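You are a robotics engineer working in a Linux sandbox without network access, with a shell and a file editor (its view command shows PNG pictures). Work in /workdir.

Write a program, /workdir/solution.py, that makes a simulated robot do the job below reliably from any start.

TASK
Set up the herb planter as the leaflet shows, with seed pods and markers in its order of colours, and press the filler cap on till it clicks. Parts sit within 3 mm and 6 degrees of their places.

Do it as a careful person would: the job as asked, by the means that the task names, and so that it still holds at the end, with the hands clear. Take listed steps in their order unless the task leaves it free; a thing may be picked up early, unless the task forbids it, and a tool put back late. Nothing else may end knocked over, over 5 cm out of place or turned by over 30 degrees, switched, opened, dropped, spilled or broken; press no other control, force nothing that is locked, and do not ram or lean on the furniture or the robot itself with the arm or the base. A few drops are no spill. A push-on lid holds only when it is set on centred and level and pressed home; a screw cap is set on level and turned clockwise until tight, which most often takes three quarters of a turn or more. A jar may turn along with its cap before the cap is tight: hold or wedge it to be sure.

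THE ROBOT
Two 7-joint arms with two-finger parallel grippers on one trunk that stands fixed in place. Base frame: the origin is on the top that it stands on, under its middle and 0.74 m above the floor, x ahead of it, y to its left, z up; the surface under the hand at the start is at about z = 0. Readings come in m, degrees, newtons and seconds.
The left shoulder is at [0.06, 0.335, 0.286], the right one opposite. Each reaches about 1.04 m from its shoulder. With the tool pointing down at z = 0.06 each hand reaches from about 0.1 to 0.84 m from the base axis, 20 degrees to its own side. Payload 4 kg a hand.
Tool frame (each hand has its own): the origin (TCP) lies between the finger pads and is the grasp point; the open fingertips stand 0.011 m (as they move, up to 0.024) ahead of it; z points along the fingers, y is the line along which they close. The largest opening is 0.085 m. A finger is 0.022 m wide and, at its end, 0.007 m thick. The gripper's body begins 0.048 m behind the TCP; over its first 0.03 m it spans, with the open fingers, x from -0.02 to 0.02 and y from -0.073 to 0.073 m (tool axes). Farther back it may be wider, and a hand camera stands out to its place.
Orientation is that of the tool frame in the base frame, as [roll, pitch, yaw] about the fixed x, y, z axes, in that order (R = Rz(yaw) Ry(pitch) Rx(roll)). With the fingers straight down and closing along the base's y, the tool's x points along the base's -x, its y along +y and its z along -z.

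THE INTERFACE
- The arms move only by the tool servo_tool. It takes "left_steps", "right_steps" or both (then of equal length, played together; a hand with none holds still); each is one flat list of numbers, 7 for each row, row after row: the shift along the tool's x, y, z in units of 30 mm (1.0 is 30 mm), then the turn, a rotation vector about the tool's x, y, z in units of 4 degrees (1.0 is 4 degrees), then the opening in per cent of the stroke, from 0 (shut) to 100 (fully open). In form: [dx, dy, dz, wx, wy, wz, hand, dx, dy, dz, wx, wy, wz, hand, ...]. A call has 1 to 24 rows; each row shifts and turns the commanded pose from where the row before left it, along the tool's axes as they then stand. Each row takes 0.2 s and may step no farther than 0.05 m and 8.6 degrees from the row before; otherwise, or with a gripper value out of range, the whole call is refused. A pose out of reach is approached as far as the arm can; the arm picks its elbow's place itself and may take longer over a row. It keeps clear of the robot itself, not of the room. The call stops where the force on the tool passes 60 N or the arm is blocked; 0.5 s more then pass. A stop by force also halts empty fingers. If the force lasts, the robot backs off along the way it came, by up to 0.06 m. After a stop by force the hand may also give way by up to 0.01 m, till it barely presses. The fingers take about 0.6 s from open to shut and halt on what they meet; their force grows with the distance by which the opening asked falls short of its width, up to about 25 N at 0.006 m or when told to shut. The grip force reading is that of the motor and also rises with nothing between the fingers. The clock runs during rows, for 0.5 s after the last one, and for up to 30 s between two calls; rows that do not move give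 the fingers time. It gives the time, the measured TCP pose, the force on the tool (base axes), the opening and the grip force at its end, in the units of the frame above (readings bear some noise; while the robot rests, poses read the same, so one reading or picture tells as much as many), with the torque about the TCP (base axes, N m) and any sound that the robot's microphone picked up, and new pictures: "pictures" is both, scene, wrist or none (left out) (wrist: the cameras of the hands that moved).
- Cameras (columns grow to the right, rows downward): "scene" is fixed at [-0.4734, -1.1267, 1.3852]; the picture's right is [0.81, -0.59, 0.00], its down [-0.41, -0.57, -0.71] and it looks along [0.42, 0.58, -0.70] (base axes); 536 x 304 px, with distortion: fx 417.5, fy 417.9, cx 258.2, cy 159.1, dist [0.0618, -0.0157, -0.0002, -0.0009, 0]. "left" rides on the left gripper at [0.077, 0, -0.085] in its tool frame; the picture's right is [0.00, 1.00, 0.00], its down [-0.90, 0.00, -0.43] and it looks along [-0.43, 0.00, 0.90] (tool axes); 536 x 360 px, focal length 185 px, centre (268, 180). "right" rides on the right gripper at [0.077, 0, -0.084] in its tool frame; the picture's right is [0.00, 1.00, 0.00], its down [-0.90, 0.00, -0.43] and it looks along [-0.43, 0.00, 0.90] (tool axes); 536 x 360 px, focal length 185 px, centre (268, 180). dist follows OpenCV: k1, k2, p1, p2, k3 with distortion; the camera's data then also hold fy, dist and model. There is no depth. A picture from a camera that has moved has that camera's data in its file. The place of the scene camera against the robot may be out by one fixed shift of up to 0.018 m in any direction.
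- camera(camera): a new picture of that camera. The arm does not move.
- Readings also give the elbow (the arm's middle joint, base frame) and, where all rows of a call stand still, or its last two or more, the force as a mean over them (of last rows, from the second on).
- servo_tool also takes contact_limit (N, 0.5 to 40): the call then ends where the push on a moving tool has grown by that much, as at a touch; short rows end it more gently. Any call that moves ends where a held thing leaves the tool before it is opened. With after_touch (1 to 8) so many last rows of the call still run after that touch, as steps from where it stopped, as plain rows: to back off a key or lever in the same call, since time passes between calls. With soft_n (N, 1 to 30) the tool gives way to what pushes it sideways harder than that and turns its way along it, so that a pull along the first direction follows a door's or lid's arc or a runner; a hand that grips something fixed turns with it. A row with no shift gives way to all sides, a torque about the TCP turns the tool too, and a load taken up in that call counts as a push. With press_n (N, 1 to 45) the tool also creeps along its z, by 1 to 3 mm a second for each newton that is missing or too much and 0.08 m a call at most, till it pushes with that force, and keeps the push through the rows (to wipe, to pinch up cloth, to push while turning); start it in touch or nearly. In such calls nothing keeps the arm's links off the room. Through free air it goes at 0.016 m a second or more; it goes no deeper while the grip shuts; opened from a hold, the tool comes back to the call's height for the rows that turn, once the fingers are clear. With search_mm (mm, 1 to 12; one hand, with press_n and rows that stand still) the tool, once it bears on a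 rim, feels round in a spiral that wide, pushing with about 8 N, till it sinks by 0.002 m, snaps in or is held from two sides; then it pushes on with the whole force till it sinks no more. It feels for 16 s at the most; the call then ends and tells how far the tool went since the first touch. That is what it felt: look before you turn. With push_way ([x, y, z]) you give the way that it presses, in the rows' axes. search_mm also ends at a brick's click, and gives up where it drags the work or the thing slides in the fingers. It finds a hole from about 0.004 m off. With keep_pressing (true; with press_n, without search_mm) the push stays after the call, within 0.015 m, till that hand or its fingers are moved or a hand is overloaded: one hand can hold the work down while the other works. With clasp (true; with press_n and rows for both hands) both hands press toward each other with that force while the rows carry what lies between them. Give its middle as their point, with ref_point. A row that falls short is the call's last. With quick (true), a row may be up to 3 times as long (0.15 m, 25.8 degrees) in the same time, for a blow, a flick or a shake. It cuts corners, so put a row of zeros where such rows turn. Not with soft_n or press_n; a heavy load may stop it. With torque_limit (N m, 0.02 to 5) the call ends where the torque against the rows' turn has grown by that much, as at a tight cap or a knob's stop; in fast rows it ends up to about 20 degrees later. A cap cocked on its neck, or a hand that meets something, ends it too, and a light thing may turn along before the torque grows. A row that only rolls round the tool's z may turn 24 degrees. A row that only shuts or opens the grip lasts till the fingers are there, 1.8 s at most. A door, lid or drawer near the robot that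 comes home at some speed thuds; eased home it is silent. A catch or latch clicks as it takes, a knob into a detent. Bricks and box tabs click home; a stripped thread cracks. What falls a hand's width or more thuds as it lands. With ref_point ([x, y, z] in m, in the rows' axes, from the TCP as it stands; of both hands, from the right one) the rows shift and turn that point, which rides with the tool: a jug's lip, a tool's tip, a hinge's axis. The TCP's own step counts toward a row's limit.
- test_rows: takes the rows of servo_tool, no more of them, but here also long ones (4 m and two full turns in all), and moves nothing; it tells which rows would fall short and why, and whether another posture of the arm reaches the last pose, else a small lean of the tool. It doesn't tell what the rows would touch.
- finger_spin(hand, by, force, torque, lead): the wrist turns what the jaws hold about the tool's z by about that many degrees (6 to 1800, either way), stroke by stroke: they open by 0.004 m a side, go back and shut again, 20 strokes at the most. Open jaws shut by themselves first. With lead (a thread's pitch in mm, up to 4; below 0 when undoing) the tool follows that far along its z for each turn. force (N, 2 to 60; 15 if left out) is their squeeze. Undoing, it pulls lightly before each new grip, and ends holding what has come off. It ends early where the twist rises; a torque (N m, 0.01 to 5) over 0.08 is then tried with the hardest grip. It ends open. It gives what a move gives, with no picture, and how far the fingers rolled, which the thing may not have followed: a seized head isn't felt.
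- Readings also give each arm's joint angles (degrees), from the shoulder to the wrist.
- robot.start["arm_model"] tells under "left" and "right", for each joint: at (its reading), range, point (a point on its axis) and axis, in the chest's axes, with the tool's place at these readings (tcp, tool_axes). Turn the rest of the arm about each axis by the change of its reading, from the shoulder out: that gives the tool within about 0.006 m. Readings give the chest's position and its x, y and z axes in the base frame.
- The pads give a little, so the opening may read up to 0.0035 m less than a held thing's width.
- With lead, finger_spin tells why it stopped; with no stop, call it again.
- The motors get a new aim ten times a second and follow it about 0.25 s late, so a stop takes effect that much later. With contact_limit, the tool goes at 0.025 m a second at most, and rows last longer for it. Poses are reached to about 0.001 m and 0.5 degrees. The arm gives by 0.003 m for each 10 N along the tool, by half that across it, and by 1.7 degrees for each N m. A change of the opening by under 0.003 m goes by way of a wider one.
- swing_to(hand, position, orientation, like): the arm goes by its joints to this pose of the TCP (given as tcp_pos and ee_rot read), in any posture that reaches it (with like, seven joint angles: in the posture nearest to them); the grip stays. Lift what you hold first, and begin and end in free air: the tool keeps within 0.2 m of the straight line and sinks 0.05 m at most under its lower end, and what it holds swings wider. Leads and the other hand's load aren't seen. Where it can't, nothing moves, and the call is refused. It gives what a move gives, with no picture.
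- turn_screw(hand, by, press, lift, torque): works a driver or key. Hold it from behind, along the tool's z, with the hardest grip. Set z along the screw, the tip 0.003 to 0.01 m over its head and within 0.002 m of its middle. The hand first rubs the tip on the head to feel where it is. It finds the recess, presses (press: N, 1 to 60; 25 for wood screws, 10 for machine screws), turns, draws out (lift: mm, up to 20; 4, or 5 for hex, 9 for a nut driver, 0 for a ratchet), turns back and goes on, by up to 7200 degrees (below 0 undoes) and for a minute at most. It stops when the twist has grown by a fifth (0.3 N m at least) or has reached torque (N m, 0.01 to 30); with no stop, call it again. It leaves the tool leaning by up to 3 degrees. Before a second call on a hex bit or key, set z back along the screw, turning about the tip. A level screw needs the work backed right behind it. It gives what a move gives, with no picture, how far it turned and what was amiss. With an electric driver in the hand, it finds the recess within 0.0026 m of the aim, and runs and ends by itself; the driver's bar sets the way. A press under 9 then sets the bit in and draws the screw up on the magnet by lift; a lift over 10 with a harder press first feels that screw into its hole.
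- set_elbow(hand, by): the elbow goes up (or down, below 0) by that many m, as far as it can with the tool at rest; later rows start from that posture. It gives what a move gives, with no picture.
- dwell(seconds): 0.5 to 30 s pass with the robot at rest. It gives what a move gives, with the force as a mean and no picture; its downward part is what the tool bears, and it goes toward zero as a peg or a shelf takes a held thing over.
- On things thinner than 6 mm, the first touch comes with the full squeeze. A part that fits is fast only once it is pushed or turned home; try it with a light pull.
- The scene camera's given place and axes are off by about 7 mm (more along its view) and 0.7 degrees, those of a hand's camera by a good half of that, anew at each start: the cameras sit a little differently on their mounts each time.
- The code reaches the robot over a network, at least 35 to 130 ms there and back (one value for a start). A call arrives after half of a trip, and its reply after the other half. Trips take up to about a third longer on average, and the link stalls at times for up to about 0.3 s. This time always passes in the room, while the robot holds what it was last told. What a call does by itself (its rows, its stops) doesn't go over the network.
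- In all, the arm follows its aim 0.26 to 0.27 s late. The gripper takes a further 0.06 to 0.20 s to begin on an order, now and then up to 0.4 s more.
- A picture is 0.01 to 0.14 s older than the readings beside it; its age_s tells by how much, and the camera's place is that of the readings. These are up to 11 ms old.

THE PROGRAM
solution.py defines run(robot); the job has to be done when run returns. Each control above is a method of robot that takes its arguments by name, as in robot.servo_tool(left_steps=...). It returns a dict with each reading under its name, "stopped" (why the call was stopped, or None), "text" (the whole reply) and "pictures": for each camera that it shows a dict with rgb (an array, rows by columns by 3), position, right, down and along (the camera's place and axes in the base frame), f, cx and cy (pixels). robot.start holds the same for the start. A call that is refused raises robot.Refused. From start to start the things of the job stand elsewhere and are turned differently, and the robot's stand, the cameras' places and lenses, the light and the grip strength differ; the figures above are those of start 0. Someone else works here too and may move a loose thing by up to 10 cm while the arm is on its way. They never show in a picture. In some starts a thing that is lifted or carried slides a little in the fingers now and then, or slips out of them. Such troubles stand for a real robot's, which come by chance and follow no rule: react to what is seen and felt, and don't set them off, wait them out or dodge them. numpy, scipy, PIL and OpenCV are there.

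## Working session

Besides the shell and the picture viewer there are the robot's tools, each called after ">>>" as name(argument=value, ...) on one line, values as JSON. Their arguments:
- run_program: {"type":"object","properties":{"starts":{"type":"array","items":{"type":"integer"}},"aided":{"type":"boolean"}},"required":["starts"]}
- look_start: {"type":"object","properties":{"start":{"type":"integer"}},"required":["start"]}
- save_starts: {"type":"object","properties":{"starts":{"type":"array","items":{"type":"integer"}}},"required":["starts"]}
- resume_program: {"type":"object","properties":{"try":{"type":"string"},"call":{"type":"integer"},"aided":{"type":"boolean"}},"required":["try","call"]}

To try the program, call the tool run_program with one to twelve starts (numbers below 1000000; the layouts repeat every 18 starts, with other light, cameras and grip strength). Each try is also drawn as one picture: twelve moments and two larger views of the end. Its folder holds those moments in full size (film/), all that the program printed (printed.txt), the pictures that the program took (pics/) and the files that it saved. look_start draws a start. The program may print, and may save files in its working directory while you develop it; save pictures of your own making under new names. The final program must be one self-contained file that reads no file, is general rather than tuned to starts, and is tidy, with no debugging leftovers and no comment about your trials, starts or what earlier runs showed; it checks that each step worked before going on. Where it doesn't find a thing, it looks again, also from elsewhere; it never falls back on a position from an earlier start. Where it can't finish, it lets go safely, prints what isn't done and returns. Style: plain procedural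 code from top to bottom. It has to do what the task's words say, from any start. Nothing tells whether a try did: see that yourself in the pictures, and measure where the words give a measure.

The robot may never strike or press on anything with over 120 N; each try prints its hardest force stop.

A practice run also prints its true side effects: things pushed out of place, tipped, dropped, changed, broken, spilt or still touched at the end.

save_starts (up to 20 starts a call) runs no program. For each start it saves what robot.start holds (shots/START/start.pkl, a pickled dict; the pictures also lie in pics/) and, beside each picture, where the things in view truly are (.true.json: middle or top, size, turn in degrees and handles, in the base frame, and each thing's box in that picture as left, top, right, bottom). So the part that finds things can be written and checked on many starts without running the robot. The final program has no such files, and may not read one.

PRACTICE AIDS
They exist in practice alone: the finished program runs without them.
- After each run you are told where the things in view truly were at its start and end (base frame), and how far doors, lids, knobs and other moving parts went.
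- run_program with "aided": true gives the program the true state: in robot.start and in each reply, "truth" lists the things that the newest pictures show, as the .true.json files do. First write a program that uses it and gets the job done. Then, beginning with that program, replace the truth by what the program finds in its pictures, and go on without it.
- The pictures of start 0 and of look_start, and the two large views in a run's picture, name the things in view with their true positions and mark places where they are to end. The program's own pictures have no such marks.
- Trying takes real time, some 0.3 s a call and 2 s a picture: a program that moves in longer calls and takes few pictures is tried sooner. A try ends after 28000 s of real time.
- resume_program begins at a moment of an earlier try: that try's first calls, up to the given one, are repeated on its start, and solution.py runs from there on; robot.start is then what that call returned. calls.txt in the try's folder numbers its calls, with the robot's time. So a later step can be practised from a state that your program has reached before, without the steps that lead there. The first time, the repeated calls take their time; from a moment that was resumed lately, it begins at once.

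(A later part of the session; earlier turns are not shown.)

>>> run_program(starts=[51,52,53,54,55,56,57,58,59,60,61,62])

```text
start 51: the program ran to its end; ended at 1208 s after 705 calls; force stops 0; side effects: none; picture: runs/020_start51/film.png
truly, at the start (base frame, m): planter deck middle [0.285, 0.139, 0.025], turned -7.0 degrees; pod cup middle [0.128, -0.064, 0.03], turned -131.0 degrees; basil seed pod middle [0.144, -0.581, 0.034], turned -159.0 degrees; sprouting dome middle [0.513, -0.44, 0.02], turned 78.0 degrees; basil marker middle [0.262, 0.239, 0.03], turned -97.0 degrees; pod cup middle [0.442, -0.036, 0.03], turned 69.0 degrees; chive seed pod middle [0.151, -0.188, 0.034], turned -33.0 degrees; sprouting dome middle [0.157, -0.364, 0.026], turned 79.0 degrees; chive marker middle [0.401, 0.221, 0.03], turned -97.0 degrees; pod cup middle [0.256, -0.461, 0.038], turned -38.0 degrees; dill seed pod middle [0.271, -0.53, 0.042], turned -100.0 degrees; sprouting dome middle [0.388, -0.574, 0.024], turned -36.0 degrees; dill marker middle [0.193, 0.247, 0.03], turned -97.0 degrees; pod cup middle [0.209, -0.267, 0.03], turned -98.0 degrees; thyme seed pod middle [0.427, -0.194, 0.034], turned 158.0 degrees; sprouting dome middle [0.426, -0.471, 0.028], turned -166.0 degrees
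truly, at the end (base frame, m): planter deck middle [0.317, -0.122, 0.077], turned -90.0 degrees; pod cup middle [0.319, -0.014, 0.049], turned -72.0 degrees; basil seed pod middle [0.32, -0.013, 0.056], turned 10.0 degrees; sprouting dome middle [0.32, -0.014, 0.088], turned -150.0 degrees; basil marker middle [0.277, -0.015, 0.087], turned -90.0 degrees; pod cup middle [0.321, -0.08, 0.049], turned -156.0 degrees; chive seed pod middle [0.321, -0.08, 0.056], turned -3.0 degrees; sprouting dome middle [0.321, -0.165, 0.088], turned 33.0 degrees; chive marker middle [0.277, -0.08, 0.087], turned -90.0 degrees; pod cup middle [0.321, -0.23, 0.049], turned 16.0 degrees; dill seed pod middle [0.321, -0.164, 0.056], turned -55.0 degrees; sprouting dome middle [0.321, -0.081, 0.088], turned 114.0 degrees; dill marker middle [0.278, -0.165, 0.087], turned -90.0 degrees; pod cup middle [0.321, -0.164, 0.049], turned 151.0 degrees; thyme seed pod middle [0.322, -0.23, 0.056], turned -96.0 degrees; sprouting dome middle [0.321, -0.23, 0.088], turned -165.0 degrees
The planter is set up.

start 52: the program ran to its end; ended at 1278 s after 720 calls; force stops 0; side effects: none; picture: runs/020_start52/film.png
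truly, at the start (base frame, m): planter deck middle [0.367, 0.075, 0.025], turned 0.0 degrees; pod cup middle [0.231, -0.097, 0.03], turned -95.0 degrees; basil seed pod middle [0.341, -0.39, 0.042], turned 147.0 degrees; sprouting dome middle [0.602, -0.613, 0.02], turned 104.0 degrees; basil marker middle [0.332, 0.171, 0.03], turned -90.0 degrees; chive seed pod middle [0.094, -0.461, 0.034], turned -122.0 degrees; sprouting dome middle [0.341, -0.617, 0.025], turned -100.0 degrees; chive marker middle [0.472, 0.171, 0.03], turned -90.0 degrees; pod cup middle [0.264, -0.324, 0.03], turned -81.0 degrees; dill seed pod middle [0.198, -0.294, 0.034], turned 97.0 degrees; sprouting dome middle [0.312, -0.489, 0.028], turned 42.0 degrees; dill marker middle [0.262, 0.171, 0.03], turned -90.0 degrees; pod cup middle [0.487, -0.21, 0.03], turned -97.0 degrees; thyme seed pod middle [0.491, -0.12, 0.034], turned -25.0 degrees; sprouting dome middle [0.596, -0.454, 0.02], turned 117.0 degrees; thyme marker middle [0.402, 0.171, 0.03], turned -90.0 degrees
truly, at the end (base frame, m): planter deck middle [0.366, -0.172, 0.077], turned -90.0 degrees; pod cup middle [0.371, -0.064, 0.049], turned 40.0 degrees; basil seed pod middle [0.371, -0.064, 0.056], turned -153.0 degrees; sprouting dome middle [0.371, -0.064, 0.088], turned 165.0 degrees; basil marker middle [0.326, -0.063, 0.087], turned -90.0 degrees; pod cup middle [0.37, -0.13, 0.049], turned -18.0 degrees; chive seed pod middle [0.37, -0.13, 0.056], turned 118.0 degrees; sprouting dome middle [0.37, -0.13, 0.088], turned 33.0 degrees; chive marker middle [0.327, -0.129, 0.087], turned -90.0 degrees; pod cup middle [0.37, -0.28, 0.049], turned -64.0 degrees; dill seed pod middle [0.371, -0.214, 0.056], turned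 114.0 degrees; sprouting dome middle [0.371, -0.213, 0.088], turned -139.0 degrees; dill marker middle [0.327, -0.214, 0.087], turned -90.0 degrees; pod cup middle [0.37, -0.214, 0.049], turned 25.0 degrees; thyme seed pod middle [0.37, -0.279, 0.056], turned 6.0 degrees; sprouting dome middle [0.37, -0.28, 0.088], turned 27.0 degrees
The planter is set up.

start 53: the program ran to its end; ended at 1788 s after 981 calls; force stops 0; side effects: none; picture: runs/020_start53/film.png
truly, at the start (base frame, m): planter deck middle [0.333, 0.198, 0.025], turned -178.0 degrees; pod cup middle [0.145, -0.122, 0.03], turned -162.0 degrees; basil seed pod middle [0.298, -0.338, 0.042], turned 104.0 degrees; sprouting dome middle [0.259, -0.554, 0.02], turned 132.0 degrees; basil marker middle [0.282, 0.321, 0.03], turned -90.0 degrees; pod cup middle [0.091, -0.223, 0.03], turned -39.0 degrees; chive seed pod middle [0.043, -0.415, 0.034], turned -46.0 degrees; sprouting dome middle [0.431, -0.377, 0.028], turned -140.0 degrees; chive marker middle [0.422, 0.321, 0.03], turned -90.0 degrees; pod cup middle [0.345, -0.543, 0.03], turned 31.0 degrees; dill seed pod middle [0.174, -0.41, 0.042], turned 97.0 degrees; sprouting dome middle [0.457, -0.526, 0.02], turned 169.0 degrees; dill marker middle [0.212, 0.321, 0.03], turned -90.0 degrees; pod cup middle [0.435, 0.033, 0.03], turned 111.0 degrees; thyme seed pod middle [0.01, -0.204, 0.034], turned 32.0 degrees; sprouting dome middle [0.444, -0.102, 0.02], turned 21.0 degrees
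truly, at the end (base frame, m): planter deck middle [0.317, -0.022, 0.077], turned -90.0 degrees; pod cup middle [0.321, 0.02, 0.049], turned 152.0 degrees; basil seed pod middle [0.321, 0.086, 0.056], turned 30.0 degrees; sprouting dome middle [0.321, 0.02, 0.088], turned -138.0 degrees; basil marker middle [0.277, 0.086, 0.087], turned -90.0 degrees; pod cup middle [0.322, -0.065, 0.049], turned 172.0 degrees; chive seed pod middle [0.321, 0.019, 0.056], turned -16.0 degrees; sprouting dome middle [0.321, -0.065, 0.088], turned 57.0 degrees; chive marker middle [0.276, 0.02, 0.087], turned -90.0 degrees; pod cup middle [0.32, 0.086, 0.049], turned -164.0 degrees; dill seed pod middle [0.322, -0.065, 0.056], turned 94.0 degrees; sprouting dome middle [0.321, 0.086, 0.088], turned -130.0 degrees; dill marker middle [0.278, -0.064, 0.087], turned -90.0 degrees; pod cup middle [0.322, -0.13, 0.049], turned 82.0 degrees; thyme seed pod middle [0.321, -0.129, 0.056], turned 124.0 degrees; sprouting dome middle [0.322, -0.13, 0.088], turned 63.0 degrees
The planter is set up.

start 54: the program ran to its end; ended at 1274 s after 811 calls; force stops 0; side effects: none; picture: runs/020_start54/film.png
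truly, at the start (base frame, m): planter deck middle [0.302, 0.226, 0.025], turned -1.0 degrees; basil seed pod middle [0.333, -0.338, 0.042], turned 68.0 degrees; sprouting dome middle [0.241, -0.445, 0.028], turned -80.0 degrees; basil marker middle [0.269, 0.323, 0.03], turned -91.0 degrees; pod cup middle [0.046, -0.214, 0.03], turned -127.0 degrees; chive seed pod middle [0.281, -0.21, 0.042], turned 79.0 degrees; sprouting dome middle [0.545, -0.316, 0.02], turned -100.0 degrees; chive marker middle [0.409, 0.32, 0.03], turned -91.0 degrees; pod cup middle [0.149, 0.023, 0.03], turned -122.0 degrees; dill seed pod middle [0.162, -0.141, 0.034], turned 137.0 degrees; sprouting dome middle [0.504, -0.511, 0.02], turned -29.0 degrees; dill marker middle [0.199, 0.324, 0.03], turned -91.0 degrees; pod cup middle [0.327, -0.27, 0.038], turned -96.0 degrees; thyme seed pod middle [0.432, -0.135, 0.034], turned -42.0 degrees; sprouting dome middle [0.405, -0.265, 0.028], turned -115.0 degrees; thyme marker middle [0.339, 0.322, 0.03], turned -91.0 degrees
truly, at the end (base frame, m): planter deck middle [0.316, -0.023, 0.077], turned -90.0 degrees; pod cup middle [0.319, -0.131, 0.049], turned 104.0 degrees; basil seed pod middle [0.32, 0.086, 0.056], turned -70.0 degrees; sprouting dome middle [0.32, 0.018, 0.088], turned 9.0 degrees; basil marker middle [0.275, 0.084, 0.087], turned -90.0 degrees; pod cup middle [0.319, -0.065, 0.049], turned 99.0 degrees; chive seed pod middle [0.319, 0.019, 0.056], turned 118.0 degrees; sprouting dome middle [0.319, -0.131, 0.088], turned -16.0 degrees; chive marker middle [0.276, 0.018, 0.087], turned -90.0 degrees; pod cup middle [0.32, 0.086, 0.049], turned -73.0 degrees; dill seed pod middle [0.32, -0.065, 0.056], turned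 -163.0 degrees; sprouting dome middle [0.319, 0.085, 0.088], turned -141.0 degrees; dill marker middle [0.276, -0.066, 0.087], turned -90.0 degrees; pod cup middle [0.319, 0.018, 0.049], turned 25.0 degrees; thyme seed pod middle [0.319, -0.131, 0.056], turned -118.0 degrees; sprouting dome middle [0.319, -0.065, 0.088], turned -23.0 degrees
The planter is set up.

start 55: the program ran to its end; ended at 1202 s after 702 calls; force stops 0; side effects: none; picture: runs/020_start55/film.png
truly, at the start (base frame, m): planter deck middle [0.367, 0.075, 0.025], turned 0.0 degrees; pod cup middle [0.417, -0.586, 0.038], turned -138.0 degrees; basil seed pod middle [0.217, -0.255, 0.034], turned 46.0 degrees; sprouting dome middle [0.4, -0.458, 0.028], turned -150.0 degrees; basil marker middle [0.332, 0.171, 0.03], turned -90.0 degrees; pod cup middle [0.629, -0.437, 0.03], turned -25.0 degrees; chive seed pod middle [0.222, -0.457, 0.042], turned 1.0 degrees; sprouting dome middle [0.329, -0.624, 0.024], turned -159.0 degrees; chive marker middle [0.472, 0.171, 0.03], turned -90.0 degrees; pod cup middle [0.202, -0.17, 0.03], turned 82.0 degrees; dill seed pod middle [0.575, -0.55, 0.034], turned 164.0 degrees; sprouting dome middle [0.139, -0.52, 0.02], turned 162.0 degrees; dill marker middle [0.262, 0.171, 0.03], turned -90.0 degrees; pod cup middle [0.499, -0.576, 0.038], turned -16.0 degrees; thyme seed pod middle [0.491, -0.278, 0.034], turned 35.0 degrees; sprouting dome middle [0.248, -0.661, 0.02], turned -90.0 degrees
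truly, at the end (base frame, m): planter deck middle [0.367, -0.173, 0.077], turned -90.0 degrees; pod cup middle [0.371, -0.065, 0.049], turned -123.0 degrees; basil seed pod middle [0.37, -0.065, 0.056], turned 75.0 degrees; sprouting dome middle [0.37, -0.214, 0.088], turned 0.0 degrees; basil marker middle [0.328, -0.064, 0.087], turned -90.0 degrees; pod cup middle [0.37, -0.281, 0.049], turned 63.0 degrees; chive seed pod middle [0.371, -0.13, 0.056], turned -19.0 degrees; sprouting dome middle [0.371, -0.065, 0.088], turned 81.0 degrees; chive marker middle [0.328, -0.13, 0.087], turned -90.0 degrees; pod cup middle [0.371, -0.215, 0.049], turned 65.0 degrees; dill seed pod middle [0.371, -0.215, 0.056], turned -32.0 degrees; sprouting dome middle [0.371, -0.13, 0.088], turned -79.0 degrees; dill marker middle [0.327, -0.215, 0.087], turned -90.0 degrees; pod cup middle [0.371, -0.13, 0.049], turned -49.0 degrees; thyme seed pod middle [0.371, -0.281, 0.056], turned 80.0 degrees; sprouting dome middle [0.37, -0.281, 0.088], turned -90.0 degrees
The planter is set up.

start 56: the program ran to its end; ended at 1184 s after 670 calls; force stops 0; side effects: none; picture: runs/020_start56/film.png
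truly, at the start (base frame, m): planter deck middle [0.343, 0.084, 0.025], turned -3.0 degrees; pod cup middle [0.19, -0.345, 0.03], turned 158.0 degrees; basil seed pod middle [0.468, -0.209, 0.034], turned -150.0 degrees; sprouting dome middle [0.426, -0.379, 0.028], turned 22.0 degrees; basil marker middle [0.314, 0.182, 0.03], turned -93.0 degrees; pod cup middle [0.246, -0.136, 0.03], turned 40.0 degrees; chive seed pod middle [0.168, -0.224, 0.034], turned -159.0 degrees; sprouting dome middle [0.405, -0.477, 0.028], turned -165.0 degrees; chive marker middle [0.453, 0.174, 0.03], turned -93.0 degrees; pod cup middle [0.1, -0.44, 0.03], turned 89.0 degrees; dill seed pod middle [0.573, -0.456, 0.034], turned -94.0 degrees; sprouting dome middle [0.36, -0.615, 0.025], turned 62.0 degrees; dill marker middle [0.244, 0.186, 0.03], turned -93.0 degrees; pod cup middle [0.488, -0.285, 0.03], turned 101.0 degrees; thyme seed pod middle [0.152, -0.526, 0.034], turned -1.0 degrees; sprouting dome middle [0.538, -0.587, 0.024], turned 162.0 degrees
truly, at the end (base frame, m): planter deck middle [0.367, -0.172, 0.077], turned -90.0 degrees; pod cup middle [0.371, -0.28, 0.049], turned -110.0 degrees; basil seed pod middle [0.372, -0.065, 0.056], turned -136.0 degrees; sprouting dome middle [0.371, -0.214, 0.088], turned 156.0 degrees; basil marker middle [0.328, -0.065, 0.087], turned -90.0 degrees; pod cup middle [0.372, -0.13, 0.049], turned 57.0 degrees; chive seed pod middle [0.371, -0.131, 0.056], turned -113.0 degrees; sprouting dome middle [0.371, -0.13, 0.088], turned -136.0 degrees; chive marker middle [0.327, -0.131, 0.087], turned -90.0 degrees; pod cup middle [0.371, -0.215, 0.049], turned 120.0 degrees; dill seed pod middle [0.37, -0.214, 0.056], turned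 86.0 degrees; sprouting dome middle [0.371, -0.281, 0.088], turned -42.0 degrees; dill marker middle [0.328, -0.214, 0.087], turned -90.0 degrees; pod cup middle [0.372, -0.065, 0.049], turned 177.0 degrees; thyme seed pod middle [0.371, -0.281, 0.056], turned 29.0 degrees; sprouting dome middle [0.372, -0.065, 0.088], turned 117.0 degrees
The planter is set up.

start 57: the program ran to its end; ended at 1151 s after 671 calls; force stops 0; side effects: none; picture: runs/020_start57/film.png
truly, at the start (base frame, m): planter deck middle [0.213, 0.067, 0.024], turned -1.0 degrees; pod cup middle [0.225, -0.442, 0.038], turned -161.0 degrees; basil seed pod middle [0.384, -0.363, 0.042], turned 99.0 degrees; sprouting dome middle [0.185, -0.304, 0.02], turned 105.0 degrees; basil marker middle [0.332, 0.171, 0.03], turned -90.0 degrees; pod cup middle [0.431, -0.669, 0.03], turned 158.0 degrees; chive seed pod middle [0.254, -0.159, 0.034], turned -40.0 degrees; sprouting dome middle [0.283, -0.719, 0.02], turned -78.0 degrees; chive marker middle [0.472, 0.171, 0.03], turned -90.0 degrees; pod cup middle [0.487, -0.288, 0.03], turned 170.0 degrees; dill seed pod middle [0.135, -0.454, 0.034], turned 87.0 degrees; sprouting dome middle [0.308, -0.419, 0.028], turned -12.0 degrees; dill marker middle [0.262, 0.171, 0.03], turned -90.0 degrees; pod cup middle [0.632, -0.442, 0.03], turned -171.0 degrees; thyme seed pod middle [0.394, -0.533, 0.042], turned -100.0 degrees; sprouting dome middle [0.588, -0.626, 0.02], turned 179.0 degrees
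truly, at the end (base frame, m): planter deck middle [0.368, -0.171, 0.077], turned -90.0 degrees; pod cup middle [0.372, -0.279, 0.049], turned -102.0 degrees; basil seed pod middle [0.371, -0.064, 0.056], turned 175.0 degrees; sprouting dome middle [0.371, -0.129, 0.088], turned 120.0 degrees; basil marker middle [0.327, -0.064, 0.087], turned -90.0 degrees; pod cup middle [0.371, -0.063, 0.049], turned -95.0 degrees; chive seed pod middle [0.372, -0.13, 0.056], turned -98.0 degrees; sprouting dome middle [0.372, -0.279, 0.088], turned -1.0 degrees; chive marker middle [0.328, -0.13, 0.087], turned -90.0 degrees; pod cup middle [0.372, -0.13, 0.049], turned -158.0 degrees; dill seed pod middle [0.372, -0.213, 0.056], turned 133.0 degrees; sprouting dome middle [0.371, -0.213, 0.088], turned 138.0 degrees; dill marker middle [0.328, -0.214, 0.087], turned -90.0 degrees; pod cup middle [0.371, -0.213, 0.049], turned -96.0 degrees; thyme seed pod middle [0.372, -0.279, 0.056], turned 125.0 degrees; sprouting dome middle [0.37, -0.063, 0.088], turned -15.0 degrees
The planter is set up.

start 58: the program ran to its end; ended at 1187 s after 720 calls; force stops 0; side effects: none; picture: runs/020_start58/film.png
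truly, at the start (base frame, m): planter deck middle [0.33, 0.094, 0.025], turned -4.0 degrees; pod cup middle [0.225, -0.284, 0.03], turned -56.0 degrees; basil seed pod middle [0.466, -0.49, 0.042], turned -173.0 degrees; sprouting dome middle [0.223, -0.685, 0.02], turned -178.0 degrees; basil marker middle [0.301, 0.192, 0.03], turned -94.0 degrees; pod cup middle [0.475, -0.219, 0.03], turned -4.0 degrees; chive seed pod middle [0.482, -0.547, 0.042], turned -88.0 degrees; sprouting dome middle [0.393, -0.402, 0.028], turned -106.0 degrees; chive marker middle [0.441, 0.182, 0.03], turned -94.0 degrees; pod cup middle [0.315, -0.371, 0.038], turned 20.0 degrees; dill seed pod middle [0.6, -0.462, 0.034], turned -117.0 degrees; sprouting dome middle [0.406, -0.61, 0.026], turned -40.0 degrees; dill marker middle [0.231, 0.196, 0.03], turned -94.0 degrees; pod cup middle [0.197, -0.195, 0.03], turned -113.0 degrees; thyme seed pod middle [0.26, -0.457, 0.042], turned -68.0 degrees; sprouting dome middle [0.583, -0.557, 0.02], turned -137.0 degrees
truly, at the end (base frame, m): planter deck middle [0.367, -0.172, 0.077], turned -90.0 degrees; pod cup middle [0.371, -0.279, 0.049], turned -11.0 degrees; basil seed pod middle [0.371, -0.063, 0.056], turned -67.0 degrees; sprouting dome middle [0.371, -0.279, 0.088], turned -132.0 degrees; basil marker middle [0.326, -0.064, 0.087], turned -90.0 degrees; pod cup middle [0.371, -0.13, 0.049], turned 71.0 degrees; chive seed pod middle [0.372, -0.13, 0.056], turned -132.0 degrees; sprouting dome middle [0.371, -0.13, 0.088], turned -106.0 degrees; chive marker middle [0.327, -0.13, 0.087], turned -89.0 degrees; pod cup middle [0.371, -0.214, 0.049], turned 4.0 degrees; dill seed pod middle [0.372, -0.214, 0.056], turned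 -103.0 degrees; sprouting dome middle [0.372, -0.214, 0.088], turned 3.0 degrees; dill marker middle [0.328, -0.214, 0.087], turned -90.0 degrees; pod cup middle [0.371, -0.064, 0.049], turned 158.0 degrees; thyme seed pod middle [0.37, -0.28, 0.056], turned -24.0 degrees; sprouting dome middle [0.371, -0.064, 0.088], turned -62.0 degrees
The planter is set up.

start 59: the program ran to its end; ended at 669 s after 389 calls; force stops 0; side effects: none; picture: runs/020_start59/film.png
truly, at the start (base frame, m): planter deck middle [0.367, 0.075, 0.025], turned 0.0 degrees; pod cup middle [0.173, -0.218, 0.03], turned 110.0 degrees; basil seed pod middle [0.65, -0.457, 0.034], turned 151.0 degrees; sprouting dome middle [0.25, -0.4, 0.028], turned -105.0 degrees; basil marker middle [0.332, 0.171, 0.03], turned -90.0 degrees; pod cup middle [0.108, -0.086, 0.03], turned -140.0 degrees; chive seed pod middle [0.172, -0.402, 0.034], turned -138.0 degrees; sprouting dome middle [0.493, -0.576, 0.028], turned 25.0 degrees; chive marker middle [0.472, 0.171, 0.03], turned -90.0 degrees; pod cup middle [0.444, -0.389, 0.038], turned 47.0 degrees; dill seed pod middle [0.332, -0.545, 0.042], turned -80.0 degrees; sprouting dome middle [0.513, -0.699, 0.02], turned 109.0 degrees; dill marker middle [0.262, 0.171, 0.03], turned -90.0 degrees; pod cup middle [0.403, -0.476, 0.038], turned -37.0 degrees; thyme seed pod middle [0.601, -0.53, 0.034], turned -56.0 degrees; sprouting dome middle [0.25, -0.528, 0.028], turned -89.0 degrees
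truly, at the end (base frame, m): planter deck middle [0.366, -0.172, 0.077], turned -90.0 degrees; pod cup middle [0.173, -0.218, 0.03], turned 110.0 degrees; basil seed pod middle [0.65, -0.457, 0.034], turned 151.0 degrees; sprouting dome middle [0.25, -0.4, 0.028], turned -105.0 degrees; basil marker middle [0.332, 0.171, 0.03], turned -90.0 degrees; pod cup middle [0.108, -0.086, 0.03], turned -140.0 degrees; chive seed pod middle [0.172, -0.402, 0.034], turned -138.0 degrees; sprouting dome middle [0.493, -0.576, 0.028], turned 25.0 degrees; chive marker middle [0.472, 0.171, 0.03], turned -90.0 degrees; pod cup middle [0.444, -0.389, 0.038], turned 47.0 degrees; dill seed pod middle [0.332, -0.545, 0.042], turned -80.0 degrees; sprouting dome middle [0.513, -0.699, 0.02], turned 109.0 degrees; dill marker middle [0.262, 0.171, 0.03], turned -90.0 degrees; pod cup middle [0.403, -0.476, 0.038], turned -37.0 degrees; thyme seed pod middle [0.601, -0.53, 0.034], turned -56.0 degrees; sprouting dome middle [0.25, -0.528, 0.028], turned -89.0 degrees
Not done: 1 x cap, 1 x gauge, 4 x cup, 4 x pod, 4 x marker, 4 x dome, click of the cap

start 60: the program ran to its end; ended at 1268 s after 736 calls; force stops 0; side effects: none; picture: runs/020_start60/film.png
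truly, at the start (base frame, m): planter deck middle [0.354, 0.073, 0.025], turned -1.0 degrees; pod cup middle [0.248, -0.174, 0.03], turned 134.0 degrees; basil seed pod middle [0.192, -0.268, 0.034], turned -90.0 degrees; sprouting dome middle [0.325, -0.621, 0.024], turned -145.0 degrees; basil marker middle [0.321, 0.169, 0.03], turned -91.0 degrees; pod cup middle [0.26, -0.37, 0.038], turned 93.0 degrees; chive seed pod middle [0.486, -0.537, 0.042], turned -169.0 degrees; sprouting dome middle [0.422, -0.661, 0.02], turned -31.0 degrees; chive marker middle [0.461, 0.167, 0.03], turned -91.0 degrees; pod cup middle [0.451, -0.405, 0.038], turned 65.0 degrees; dill seed pod middle [0.378, -0.549, 0.042], turned 6.0 degrees; sprouting dome middle [0.411, -0.484, 0.028], turned -172.0 degrees; dill marker middle [0.251, 0.171, 0.03], turned -91.0 degrees; pod cup middle [0.483, -0.283, 0.03], turned -43.0 degrees; thyme seed pod middle [0.169, -0.403, 0.034], turned 62.0 degrees; sprouting dome middle [0.609, -0.438, 0.02], turned -162.0 degrees
truly, at the end (base frame, m): planter deck middle [0.367, -0.172, 0.077], turned -90.0 degrees; pod cup middle [0.371, -0.13, 0.049], turned 119.0 degrees; basil seed pod middle [0.371, -0.064, 0.056], turned 30.0 degrees; sprouting dome middle [0.37, -0.214, 0.088], turned 80.0 degrees; basil marker middle [0.327, -0.065, 0.087], turned -90.0 degrees; pod cup middle [0.371, -0.28, 0.049], turned -178.0 degrees; chive seed pod middle [0.371, -0.13, 0.056], turned 175.0 degrees; sprouting dome middle [0.37, -0.279, 0.088], turned -121.0 degrees; chive marker middle [0.326, -0.129, 0.087], turned -90.0 degrees; pod cup middle [0.371, -0.065, 0.049], turned 95.0 degrees; dill seed pod middle [0.37, -0.213, 0.056], turned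 19.0 degrees; sprouting dome middle [0.37, -0.13, 0.088], turned -66.0 degrees; dill marker middle [0.327, -0.214, 0.087], turned -90.0 degrees; pod cup middle [0.371, -0.213, 0.049], turned -89.0 degrees; thyme seed pod middle [0.371, -0.28, 0.056], turned 77.0 degrees; sprouting dome middle [0.371, -0.065, 0.088], turned -133.0 degrees
The planter is set up.

start 61: the program ran to its end; ended at 1140 s after 658 calls; force stops 0; side effects: none; picture: runs/020_start61/film.png
truly, at the start (base frame, m): planter deck middle [0.357, 0.082, 0.025], turned 5.0 degrees; pod cup middle [0.256, -0.538, 0.038], turned 114.0 degrees; basil seed pod middle [0.23, -0.226, 0.034], turned 136.0 degrees; sprouting dome middle [0.665, -0.65, 0.02], turned -84.0 degrees; basil marker middle [0.313, 0.175, 0.03], turned -85.0 degrees; pod cup middle [0.353, -0.36, 0.038], turned -86.0 degrees; sprouting dome middle [0.38, -0.711, 0.02], turned 137.0 degrees; chive marker middle [0.453, 0.187, 0.03], turned -85.0 degrees; pod cup middle [0.206, -0.079, 0.03], turned -157.0 degrees; dill seed pod middle [0.384, -0.481, 0.042], turned 135.0 degrees; sprouting dome middle [0.202, -0.676, 0.02], turned -126.0 degrees; dill marker middle [0.244, 0.169, 0.03], turned -85.0 degrees; pod cup middle [0.481, -0.269, 0.03], turned 5.0 degrees; thyme seed pod middle [0.232, -0.417, 0.042], turned -49.0 degrees; sprouting dome middle [0.468, -0.471, 0.028], turned -139.0 degrees; thyme marker middle [0.383, 0.181, 0.03], turned -85.0 degrees
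truly, at the end (base frame, m): planter deck middle [0.367, -0.171, 0.077], turned -90.0 degrees; pod cup middle [0.371, -0.279, 0.049], turned -156.0 degrees; basil seed pod middle [0.37, -0.064, 0.056], turned 90.0 degrees; sprouting dome middle [0.372, -0.129, 0.088], turned 125.0 degrees; basil marker middle [0.326, -0.064, 0.087], turned -90.0 degrees; pod cup middle [0.37, -0.214, 0.049], turned -71.0 degrees; chive seed pod middle [0.371, -0.128, 0.056], turned -146.0 degrees; sprouting dome middle [0.37, -0.279, 0.088], turned -29.0 degrees; chive marker middle [0.327, -0.13, 0.087], turned -90.0 degrees; pod cup middle [0.37, -0.064, 0.049], turned 128.0 degrees; dill seed pod middle [0.371, -0.214, 0.056], turned 46.0 degrees; sprouting dome middle [0.371, -0.213, 0.088], turned -172.0 degrees; dill marker middle [0.326, -0.213, 0.087], turned -90.0 degrees; pod cup middle [0.371, -0.129, 0.049], turned 110.0 degrees; thyme seed pod middle [0.371, -0.278, 0.056], turned -19.0 degrees; sprouting dome middle [0.37, -0.064, 0.088], turned 27.0 degrees
The planter is set up.

start 62: the program ran to its end; ended at 1097 s after 689 calls; force stops 0; side effects: none; picture: runs/020_start62/film.png
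truly, at the start (base frame, m): planter deck middle [0.169, -0.114, 0.021], turned 68.0 degrees; pod cup middle [0.456, -0.684, 0.03], turned 137.0 degrees; basil seed pod middle [0.49, -0.137, 0.034], turned 168.0 degrees; sprouting dome middle [0.334, -0.533, 0.028], turned -156.0 degrees; basil marker middle [0.329, 0.159, 0.03], turned -88.0 degrees; pod cup middle [0.459, -0.519, 0.038], turned -87.0 degrees; chive seed pod middle [0.167, -0.41, 0.034], turned -46.0 degrees; sprouting dome middle [0.479, -0.306, 0.02], turned 39.0 degrees; chive marker middle [0.469, 0.164, 0.03], turned -88.0 degrees; pod cup middle [0.407, -0.395, 0.038], turned 90.0 degrees; dill seed pod middle [0.246, -0.553, 0.042], turned 68.0 degrees; sprouting dome middle [0.653, -0.603, 0.02], turned -110.0 degrees; dill marker middle [0.259, 0.157, 0.03], turned -88.0 degrees; pod cup middle [0.641, -0.506, 0.03], turned 9.0 degrees; sprouting dome middle [0.343, -0.462, 0.028], turned 5.0 degrees; thyme marker middle [0.399, 0.161, 0.03], turned -88.0 degrees
truly, at the end (base frame, m): planter deck middle [0.368, -0.173, 0.077], turned -90.0 degrees; pod cup middle [0.371, -0.131, 0.049], turned -58.0 degrees; basil seed pod middle [0.372, -0.066, 0.056], turned 167.0 degrees; sprouting dome middle [0.372, -0.215, 0.088], turned -126.0 degrees; basil marker middle [0.328, -0.065, 0.087], turned -90.0 degrees; pod cup middle [0.371, -0.215, 0.049], turned 91.0 degrees; chive seed pod middle [0.371, -0.132, 0.056], turned 134.0 degrees; sprouting dome middle [0.371, -0.065, 0.088], turned 174.0 degrees; chive marker middle [0.328, -0.13, 0.087], turned -90.0 degrees; pod cup middle [0.372, -0.281, 0.049], turned 104.0 degrees; dill seed pod middle [0.372, -0.215, 0.056], turned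 83.0 degrees; sprouting dome middle [0.372, -0.131, 0.088], turned -95.0 degrees; dill marker middle [0.327, -0.215, 0.087], turned -90.0 degrees; pod cup middle [0.372, -0.065, 0.049], turned 114.0 degrees; thyme seed pod middle [0.372, -0.281, 0.056], turned 162.0 degrees; sprouting dome middle [0.372, -0.281, 0.088], turned 4.0 degrees
The planter is set up.
```

```bash
cd /workdir && ls runs/020_start59 runs/020_start59/film && ls runs/020_start59/pics | wc -l && head -c 1500 runs/020_start59/calls.txt && cat runs/020_start59/printed.txt
```

```text
runs/020_start59:
calls.txt
film
film.png
pics
printed.txt
solution.py

runs/020_start59/film:
00_0s.png
01_24s.png
02_51s.png
03_85s.png
04_118s.png
05_155s.png
06_218s.png
07_271s.png
08_337s.png
09_443s.png
10_546s.png
11_669s.png
258
1 2.8 s swing_to
2 3.6 s servo_tool
3 5.4 s swing_to
4 6.2 s servo_tool
5 11.5 s swing_to
6 12.3 s servo_tool
7 14.7 s swing_to
8 15.5 s servo_tool
9 18.1 s swing_to
10 19.0 s servo_tool
11 21.0 s swing_to
12 21.8 s servo_tool
13 24.0 s swing_to
14 24.8 s servo_tool
15 28.0 s swing_to
16 28.9 s servo_tool
17 31.2 s swing_to
18 32.0 s servo_tool
19 37.8 s swing_to
20 43.8 s swing_to
21 47.0 s swing_to
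22 47.8 s servo_tool
23 51.5 s swing_to
24 52.3 s servo_tool
25 55.7 s swing_to
26 58.6 s swing_to
27 59.4 s servo_tool
28 64.0 s swing_to
29 68.5 s swing_to
30 72.9 s swing_to
31 77.4 s swing_to
32 78.2 s servo_tool
33 80.6 s swing_to
34 81.4 s servo_tool
35 84.6 s swing_to
36 85.4 s servo_tool
37 88.1 s swing_to
38 88.9 s servo_tool
39 94.5 s swing_to
40 95.3 s servo_tool
41 98.6 s swing_to
42 101.7 s swing_to
43 102.5 s servo_tool
44 106.3 s swing_to
45 109.7 s swing_to
46 112.9 s swing_to
47 113.8 s servo_tool
48 117.5 s swing_to
49 119.9 s swing_to
50 120.7 s servo_tool
51 126.6 s swing_to
52 127.4 s servo_tool
53 130.2 s swing_to
54 131.0 s servo_tool
55 137.2 s swing_to
56 143.2 s swing_to
57 144.0 s servo_tool
58 146.8 s swing_to
59 149.1 s swing_to
60 149.9 s servo_tool
61 151.8 s swing_to
62 153.8 s swing_to
63 155.3 s swing_to
64 156.1 s servo_tool
65 162.9 s swing_to
66 163.8 s servo_tool
67 171.3 s swing_to
68 172.1 s servo_tool
69 174.7 s swing_to
70 175.5 s servo_tool
71 178.9 s swing_to
72 179.7 s servo_tool
73 206.8 s swing_to
74 210.1 s swing_to
75 213.2 s swingNot done: 1 x cap, 1 x gauge, 4 x cup, 4 x pod, 4 x marker, 4 x dome, click of the cap
```

View /workdir/runs/020_start59/film.png

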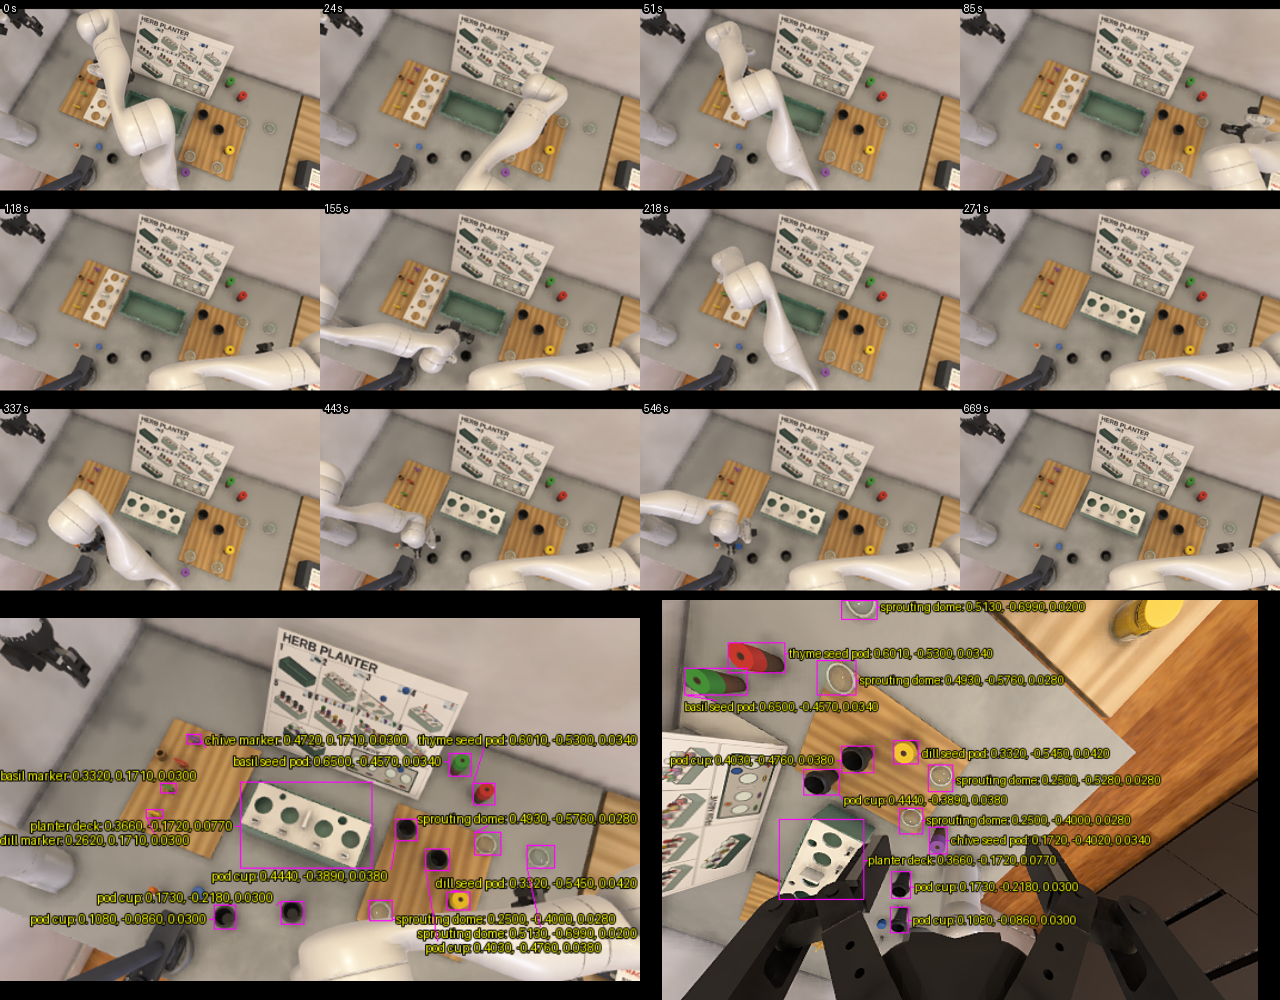

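```bash
cd /workdir && ls runs/020_start59/pics | grep png | tr '\n' ' '; sed -n '95,389p' runs/020_start59/calls.txt | awk '{printf "%s:%s:%s ", $1,$2,substr($4,1,2)}'; cat t16.py; cat runs/020_start59/pics/$(ls runs/020_start59/pics | grep json | tail -1)
```

```text
000_left.png 000_right.png 000_scene.png 002_right.png 005_right.png 008_right.png 010_right.png 013_right.png 015_right.png 018_right.png 020_right.png 023_right.png 029_right.png 032_right.png 036_right.png 043_right.png 046_right.png 049_right.png 051_right.png 054_right.png 058_right.png 063_right.png 067_left.png 070_left.png 072_left.png 076_left.png 080_left.png 085_left.png 087_left.png 090_left.png 093_left.png 095_left.png 101_right.png 105_right.png 115_right.png 130_right.png 132_right.png 134_right.png 138_right.png 146_left.png 149_left.png 152_left.png 155_left.png 163_right.png 166_right.png 178_right.png 182_right.png 194_right.png 196_right.png 204_left.png 207_left.png 210_left.png 212_left.png 216_left.png 219_left.png 222_left.png 224_left.png 227_left.png 230_left.png 234_left.png 236_left.png 239_left.png 242_left.png 245_left.png 248_left.png 251_left.png 254_left.png 257_left.png 259_left.png 262_left.png 266_left.png 269_left.png 271_left.png 274_left.png 277_left.png 280_left.png 282_left.png 286_left.png 289_left.png 292_left.png 294_left.png 297_left.png 300_left.png 304_left.png 306_left.png 309_left.png 312_left.png 315_left.png 317_left.png 320_left.png 324_left.png 327_left.png 329_left.png 332_left.png 335_left.png 338_left.png 340_left.png 343_left.png 347_left.png 350_left.png 352_left.png 355_left.png 358_left.png 361_left.png 363_left.png 366_left.png 370_left.png 373_left.png 375_left.png 378_left.png 381_left.png 384_left.png 386_left.png 389_left.png 393_left.png 396_left.png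 398_left.png 401_left.png 404_left.png 407_left.png 409_left.png 412_left.png 416_left.png 419_left.png 421_left.png 424_left.png 427_left.png 430_left.png 432_left.png 95:238.0:se 96:238.8:se 97:239.6:se 98:240.5:se 99:241.3:se 100:242.3:se 101:244.2:se 102:246.5:sw 103:247.9:se 104:250.2:sw 105:251.0:se 106:252.7:sw 107:253.5:se 108:257.1:sw 109:260.6:sw 110:261.4:se 111:265.1:sw 112:268.3:sw 113:271.4:sw 114:273.7:sw 115:276.0:sw 116:276.1:te 117:277.3:se 118:278.2:se 119:280.4:se 120:281.2:se 121:283.5:se 122:285.4:sw 123:286.6:se 124:288.1:sw 125:288.9:se 126:292.1:sw 127:294.8:sw 128:297.6:sw 129:300.2:sw 130:302.8:sw 131:302.8:te 132:304.1:se 133:304.9:se 134:307.2:se 135:308.0:se 136:308.9:se 137:310.3:se 138:311.1:se 139:311.9:se 140:312.7:se 141:313.5:se 142:314.8:se 143:317.0:se 144:320.5:sw 145:320.6:te 146:321.4:se 147:323.7:sw 148:325.9:sw 149:326.0:te 150:326.9:se 151:327.7:se 152:329.7:se 153:330.6:se 154:331.4:se 155:332.4:se 156:333.2:se 157:337.5:se 158:338.5:se 159:340.9:se 160:342.8:sw 161:344.0:se 162:347.7:sw 163:348.5:se 164:352.0:sw 165:354.9:sw 166:357.8:sw 167:360.1:sw 168:362.4:sw 169:362.5:te 170:363.7:se 171:364.6:se 172:366.8:se 173:367.6:se 174:369.9:se 175:371.8:sw 176:373.0:se 177:374.5:sw 178:375.3:se 179:377.5:sw 180:377.6:te 181:378.4:se 182:379.8:se 183:382.0:se 184:382.9:se 185:385.1:se 186:387.0:sw 187:388.2:se 188:389.8:sw 189:390.6:se 190:392.7:sw 191:392.8:te 192:393.6:se 193:395.0:se 194:397.2:se 195:398.1:se 196:400.3:se 197:402.2:sw 198:403.4:se 199:404.9:sw 200:405.7:se 201:407.9:sw 202:408.0:te 203:408.8:se 204:410.2:se 205:412.4:se 206:413.2:se 207:415.5:se 208:417.4:sw 209:418.6:se 210:420.1:sw 211:420.9:se 212:423.1:sw 213:423.2:te 214:424.0:se 215:425.4:se 216:427.6:se 217:428.4:se 218:430.6:se 219:432.5:sw 220:433.8:se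 221:435.2:sw 222:436.1:se 223:438.2:sw 224:438.3:te 225:439.1:se 226:440.5:se 227:442.7:se 228:443.6:se 229:445.6:se 230:447.5:sw 231:448.8:se 232:450.2:sw 233:451.1:se 234:453.3:sw 235:453.4:te 236:454.2:se 237:455.6:se 238:457.8:se 239:458.6:se 240:460.9:se 241:462.8:sw 242:464.0:se 243:465.5:sw 244:466.3:se 245:468.5:sw 246:468.6:te 247:469.4:se 248:470.3:se 249:472.5:se 250:473.4:se 251:475.6:se 252:477.5:sw 253:478.8:se 254:480.2:sw 255:481.1:se 256:483.3:sw 257:483.4:te 258:484.2:se 259:485.6:se 260:487.8:se 261:488.6:se 262:490.9:se 263:492.8:sw 264:494.0:se 265:495.5:sw 266:496.3:se 267:498.5:sw 268:498.6:te 269:499.4:se 270:500.8:se 271:503.0:se 272:503.9:se 273:506.1:se 274:508.0:sw 275:509.2:se 276:510.7:sw 277:511.5:se 278:513.8:sw 279:513.8:te 280:514.7:se 281:515.9:se 282:518.1:se 283:519.0:se 284:521.0:se 285:522.9:sw 286:524.2:se 287:525.6:sw 288:526.5:se 289:528.7:sw 290:528.8:te 291:529.6:se 292:531.0:se 293:533.2:se 294:534.0:se 295:536.3:se 296:538.2:sw 297:539.2:se 298:540.7:sw 299:541.5:se 300:543.7:sw 301:543.8:te 302:544.6:se 303:546.0:se 304:548.2:se 305:549.1:se 306:551.1:se 307:553.0:sw 308:554.2:se 309:555.7:sw 310:556.5:se 311:558.8:sw 312:558.9:te 313:559.7:se 314:561.1:se 315:563.3:se 316:564.1:se 317:566.4:se 318:568.3:sw 319:569.5:se 320:571.0:sw 321:571.9:se 322:574.1:sw 323:574.2:te 324:575.0:se 325:576.4:se 326:578.6:se 327:579.4:se 328:581.7:se 329:583.6:sw 330:584.9:se 331:586.3:sw 332:587.2:se 333:589.4:sw 334:589.5:te 335:590.3:se 336:591.7:se 337:593.9:se 338:594.8:se 339:596.8:se 340:598.8:sw 341:600.4:se 342:601.9:sw 343:602.7:se 344:604.9:sw 345:605.0:te 346:605.8:se 347:607.2:se 348:609.5:se 349:610.3:se 350:612.7:se 351:614.6:sw 352:615.9:se 353:617.3:sw 354:618.2:se 355:620.4:sw 356:620.5:te 357:621.3:se 358:622.7:se 359:624.9:se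 360:625.7:se 361:628.0:se 362:629.9:sw 363:631.1:se 364:632.6:sw 365:633.4:se 366:635.6:sw 367:635.8:te 368:636.6:se 369:638.0:se 370:640.2:se 371:641.0:se 372:643.3:se 373:645.2:sw 374:646.2:se 375:647.7:sw 376:648.5:se 377:650.7:sw 378:650.8:te 379:651.6:se 380:653.0:se 381:655.2:se 382:656.1:se 383:658.4:se 384:660.2:sw 385:661.5:se 386:663.0:sw 387:663.8:se 388:666.5:sw 389:669.1:sw from dv import *
import sys
def crop(d,n,at,r=45,scale=6):
    x=pickle.load(open(f'runs/{d}/v{n:03d}.pkl','rb'));w=world(int(d.split('start')[1]));w['mount']=x['state']['mount'];v=addview(w,f'runs/{d}/v{n:03d}.pkl')
    c=np.int32(S.project(v,S.camera(w,v),np.array(at)));im=cv2.copyMakeBorder(v['raw'][...,::-1],r,r,r,r,0);c=np.clip(c,0,[535,359])
    im=cv2.resize(im[c[1]:c[1]+2*r,c[0]:c[0]+2*r][::-1,::-1],None,fx=scale/2,fy=scale/2,interpolation=cv2.INTER_CUBIC);cv2.putText(im,str(n),(3,14),0,0.5,(0,0,255),1);return im
def sheet(ims,cols,path):
    ims+=[np.zeros_like(ims[0])]*(-len(ims)%cols);cv2.imwrite(path,np.vstack([np.hstack(ims[i:i+cols]) for i in range(0,len(ims),cols)]))
if __name__=='__main__':
    d='014_start0'
    sheet([crop(d,n,[.42,.285,.01]) for n in(92,93,103,104)]+[crop(d,n,[.5124,.33,.0]) for n in(106,107)]+[crop(d,n,[.277,-.131,.09]) for n in(109,110,111,115,116,118)],4,'tmp/a.png')
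{"position": [0.097, -0.0837, 0.2241], "right": [-0.9958, -0.0917, -0.0045], "down": [-0.062, 0.6345, 0.7705], "along": [-0.0678, 0.7675, -0.6375], "f": 184.8, "cx": 268.0, "cy": 180.0, "age_s": 0.024}
```

```bash
cd /workdir && cat > mp.py <<'EOF'
import sys,cv2,numpy as np
d=sys.argv[1];cols=int(sys.argv[2]);ims=[]
import glob
for n in sys.argv[3:]:
    f=glob.glob(f'runs/{d}/pics/{int(n):03d}_*.png')[0];im=cv2.imread(f);cv2.putText(im,f.split('/')[-1],(3,14),0,0.5,(0,0,255),1);ims.append(im)
ims+=[np.zeros_like(ims[0])]*(-len(ims)%cols)
cv2.imwrite('tmp/a.png',np.vstack([np.hstack(ims[i:i+cols]) for i in range(0,len(ims),cols)]))
EOF
python mp.py 020_start59 3 146 149 152 163 166 178 182 194 204 207 216 219
```

```text
(no output)
```

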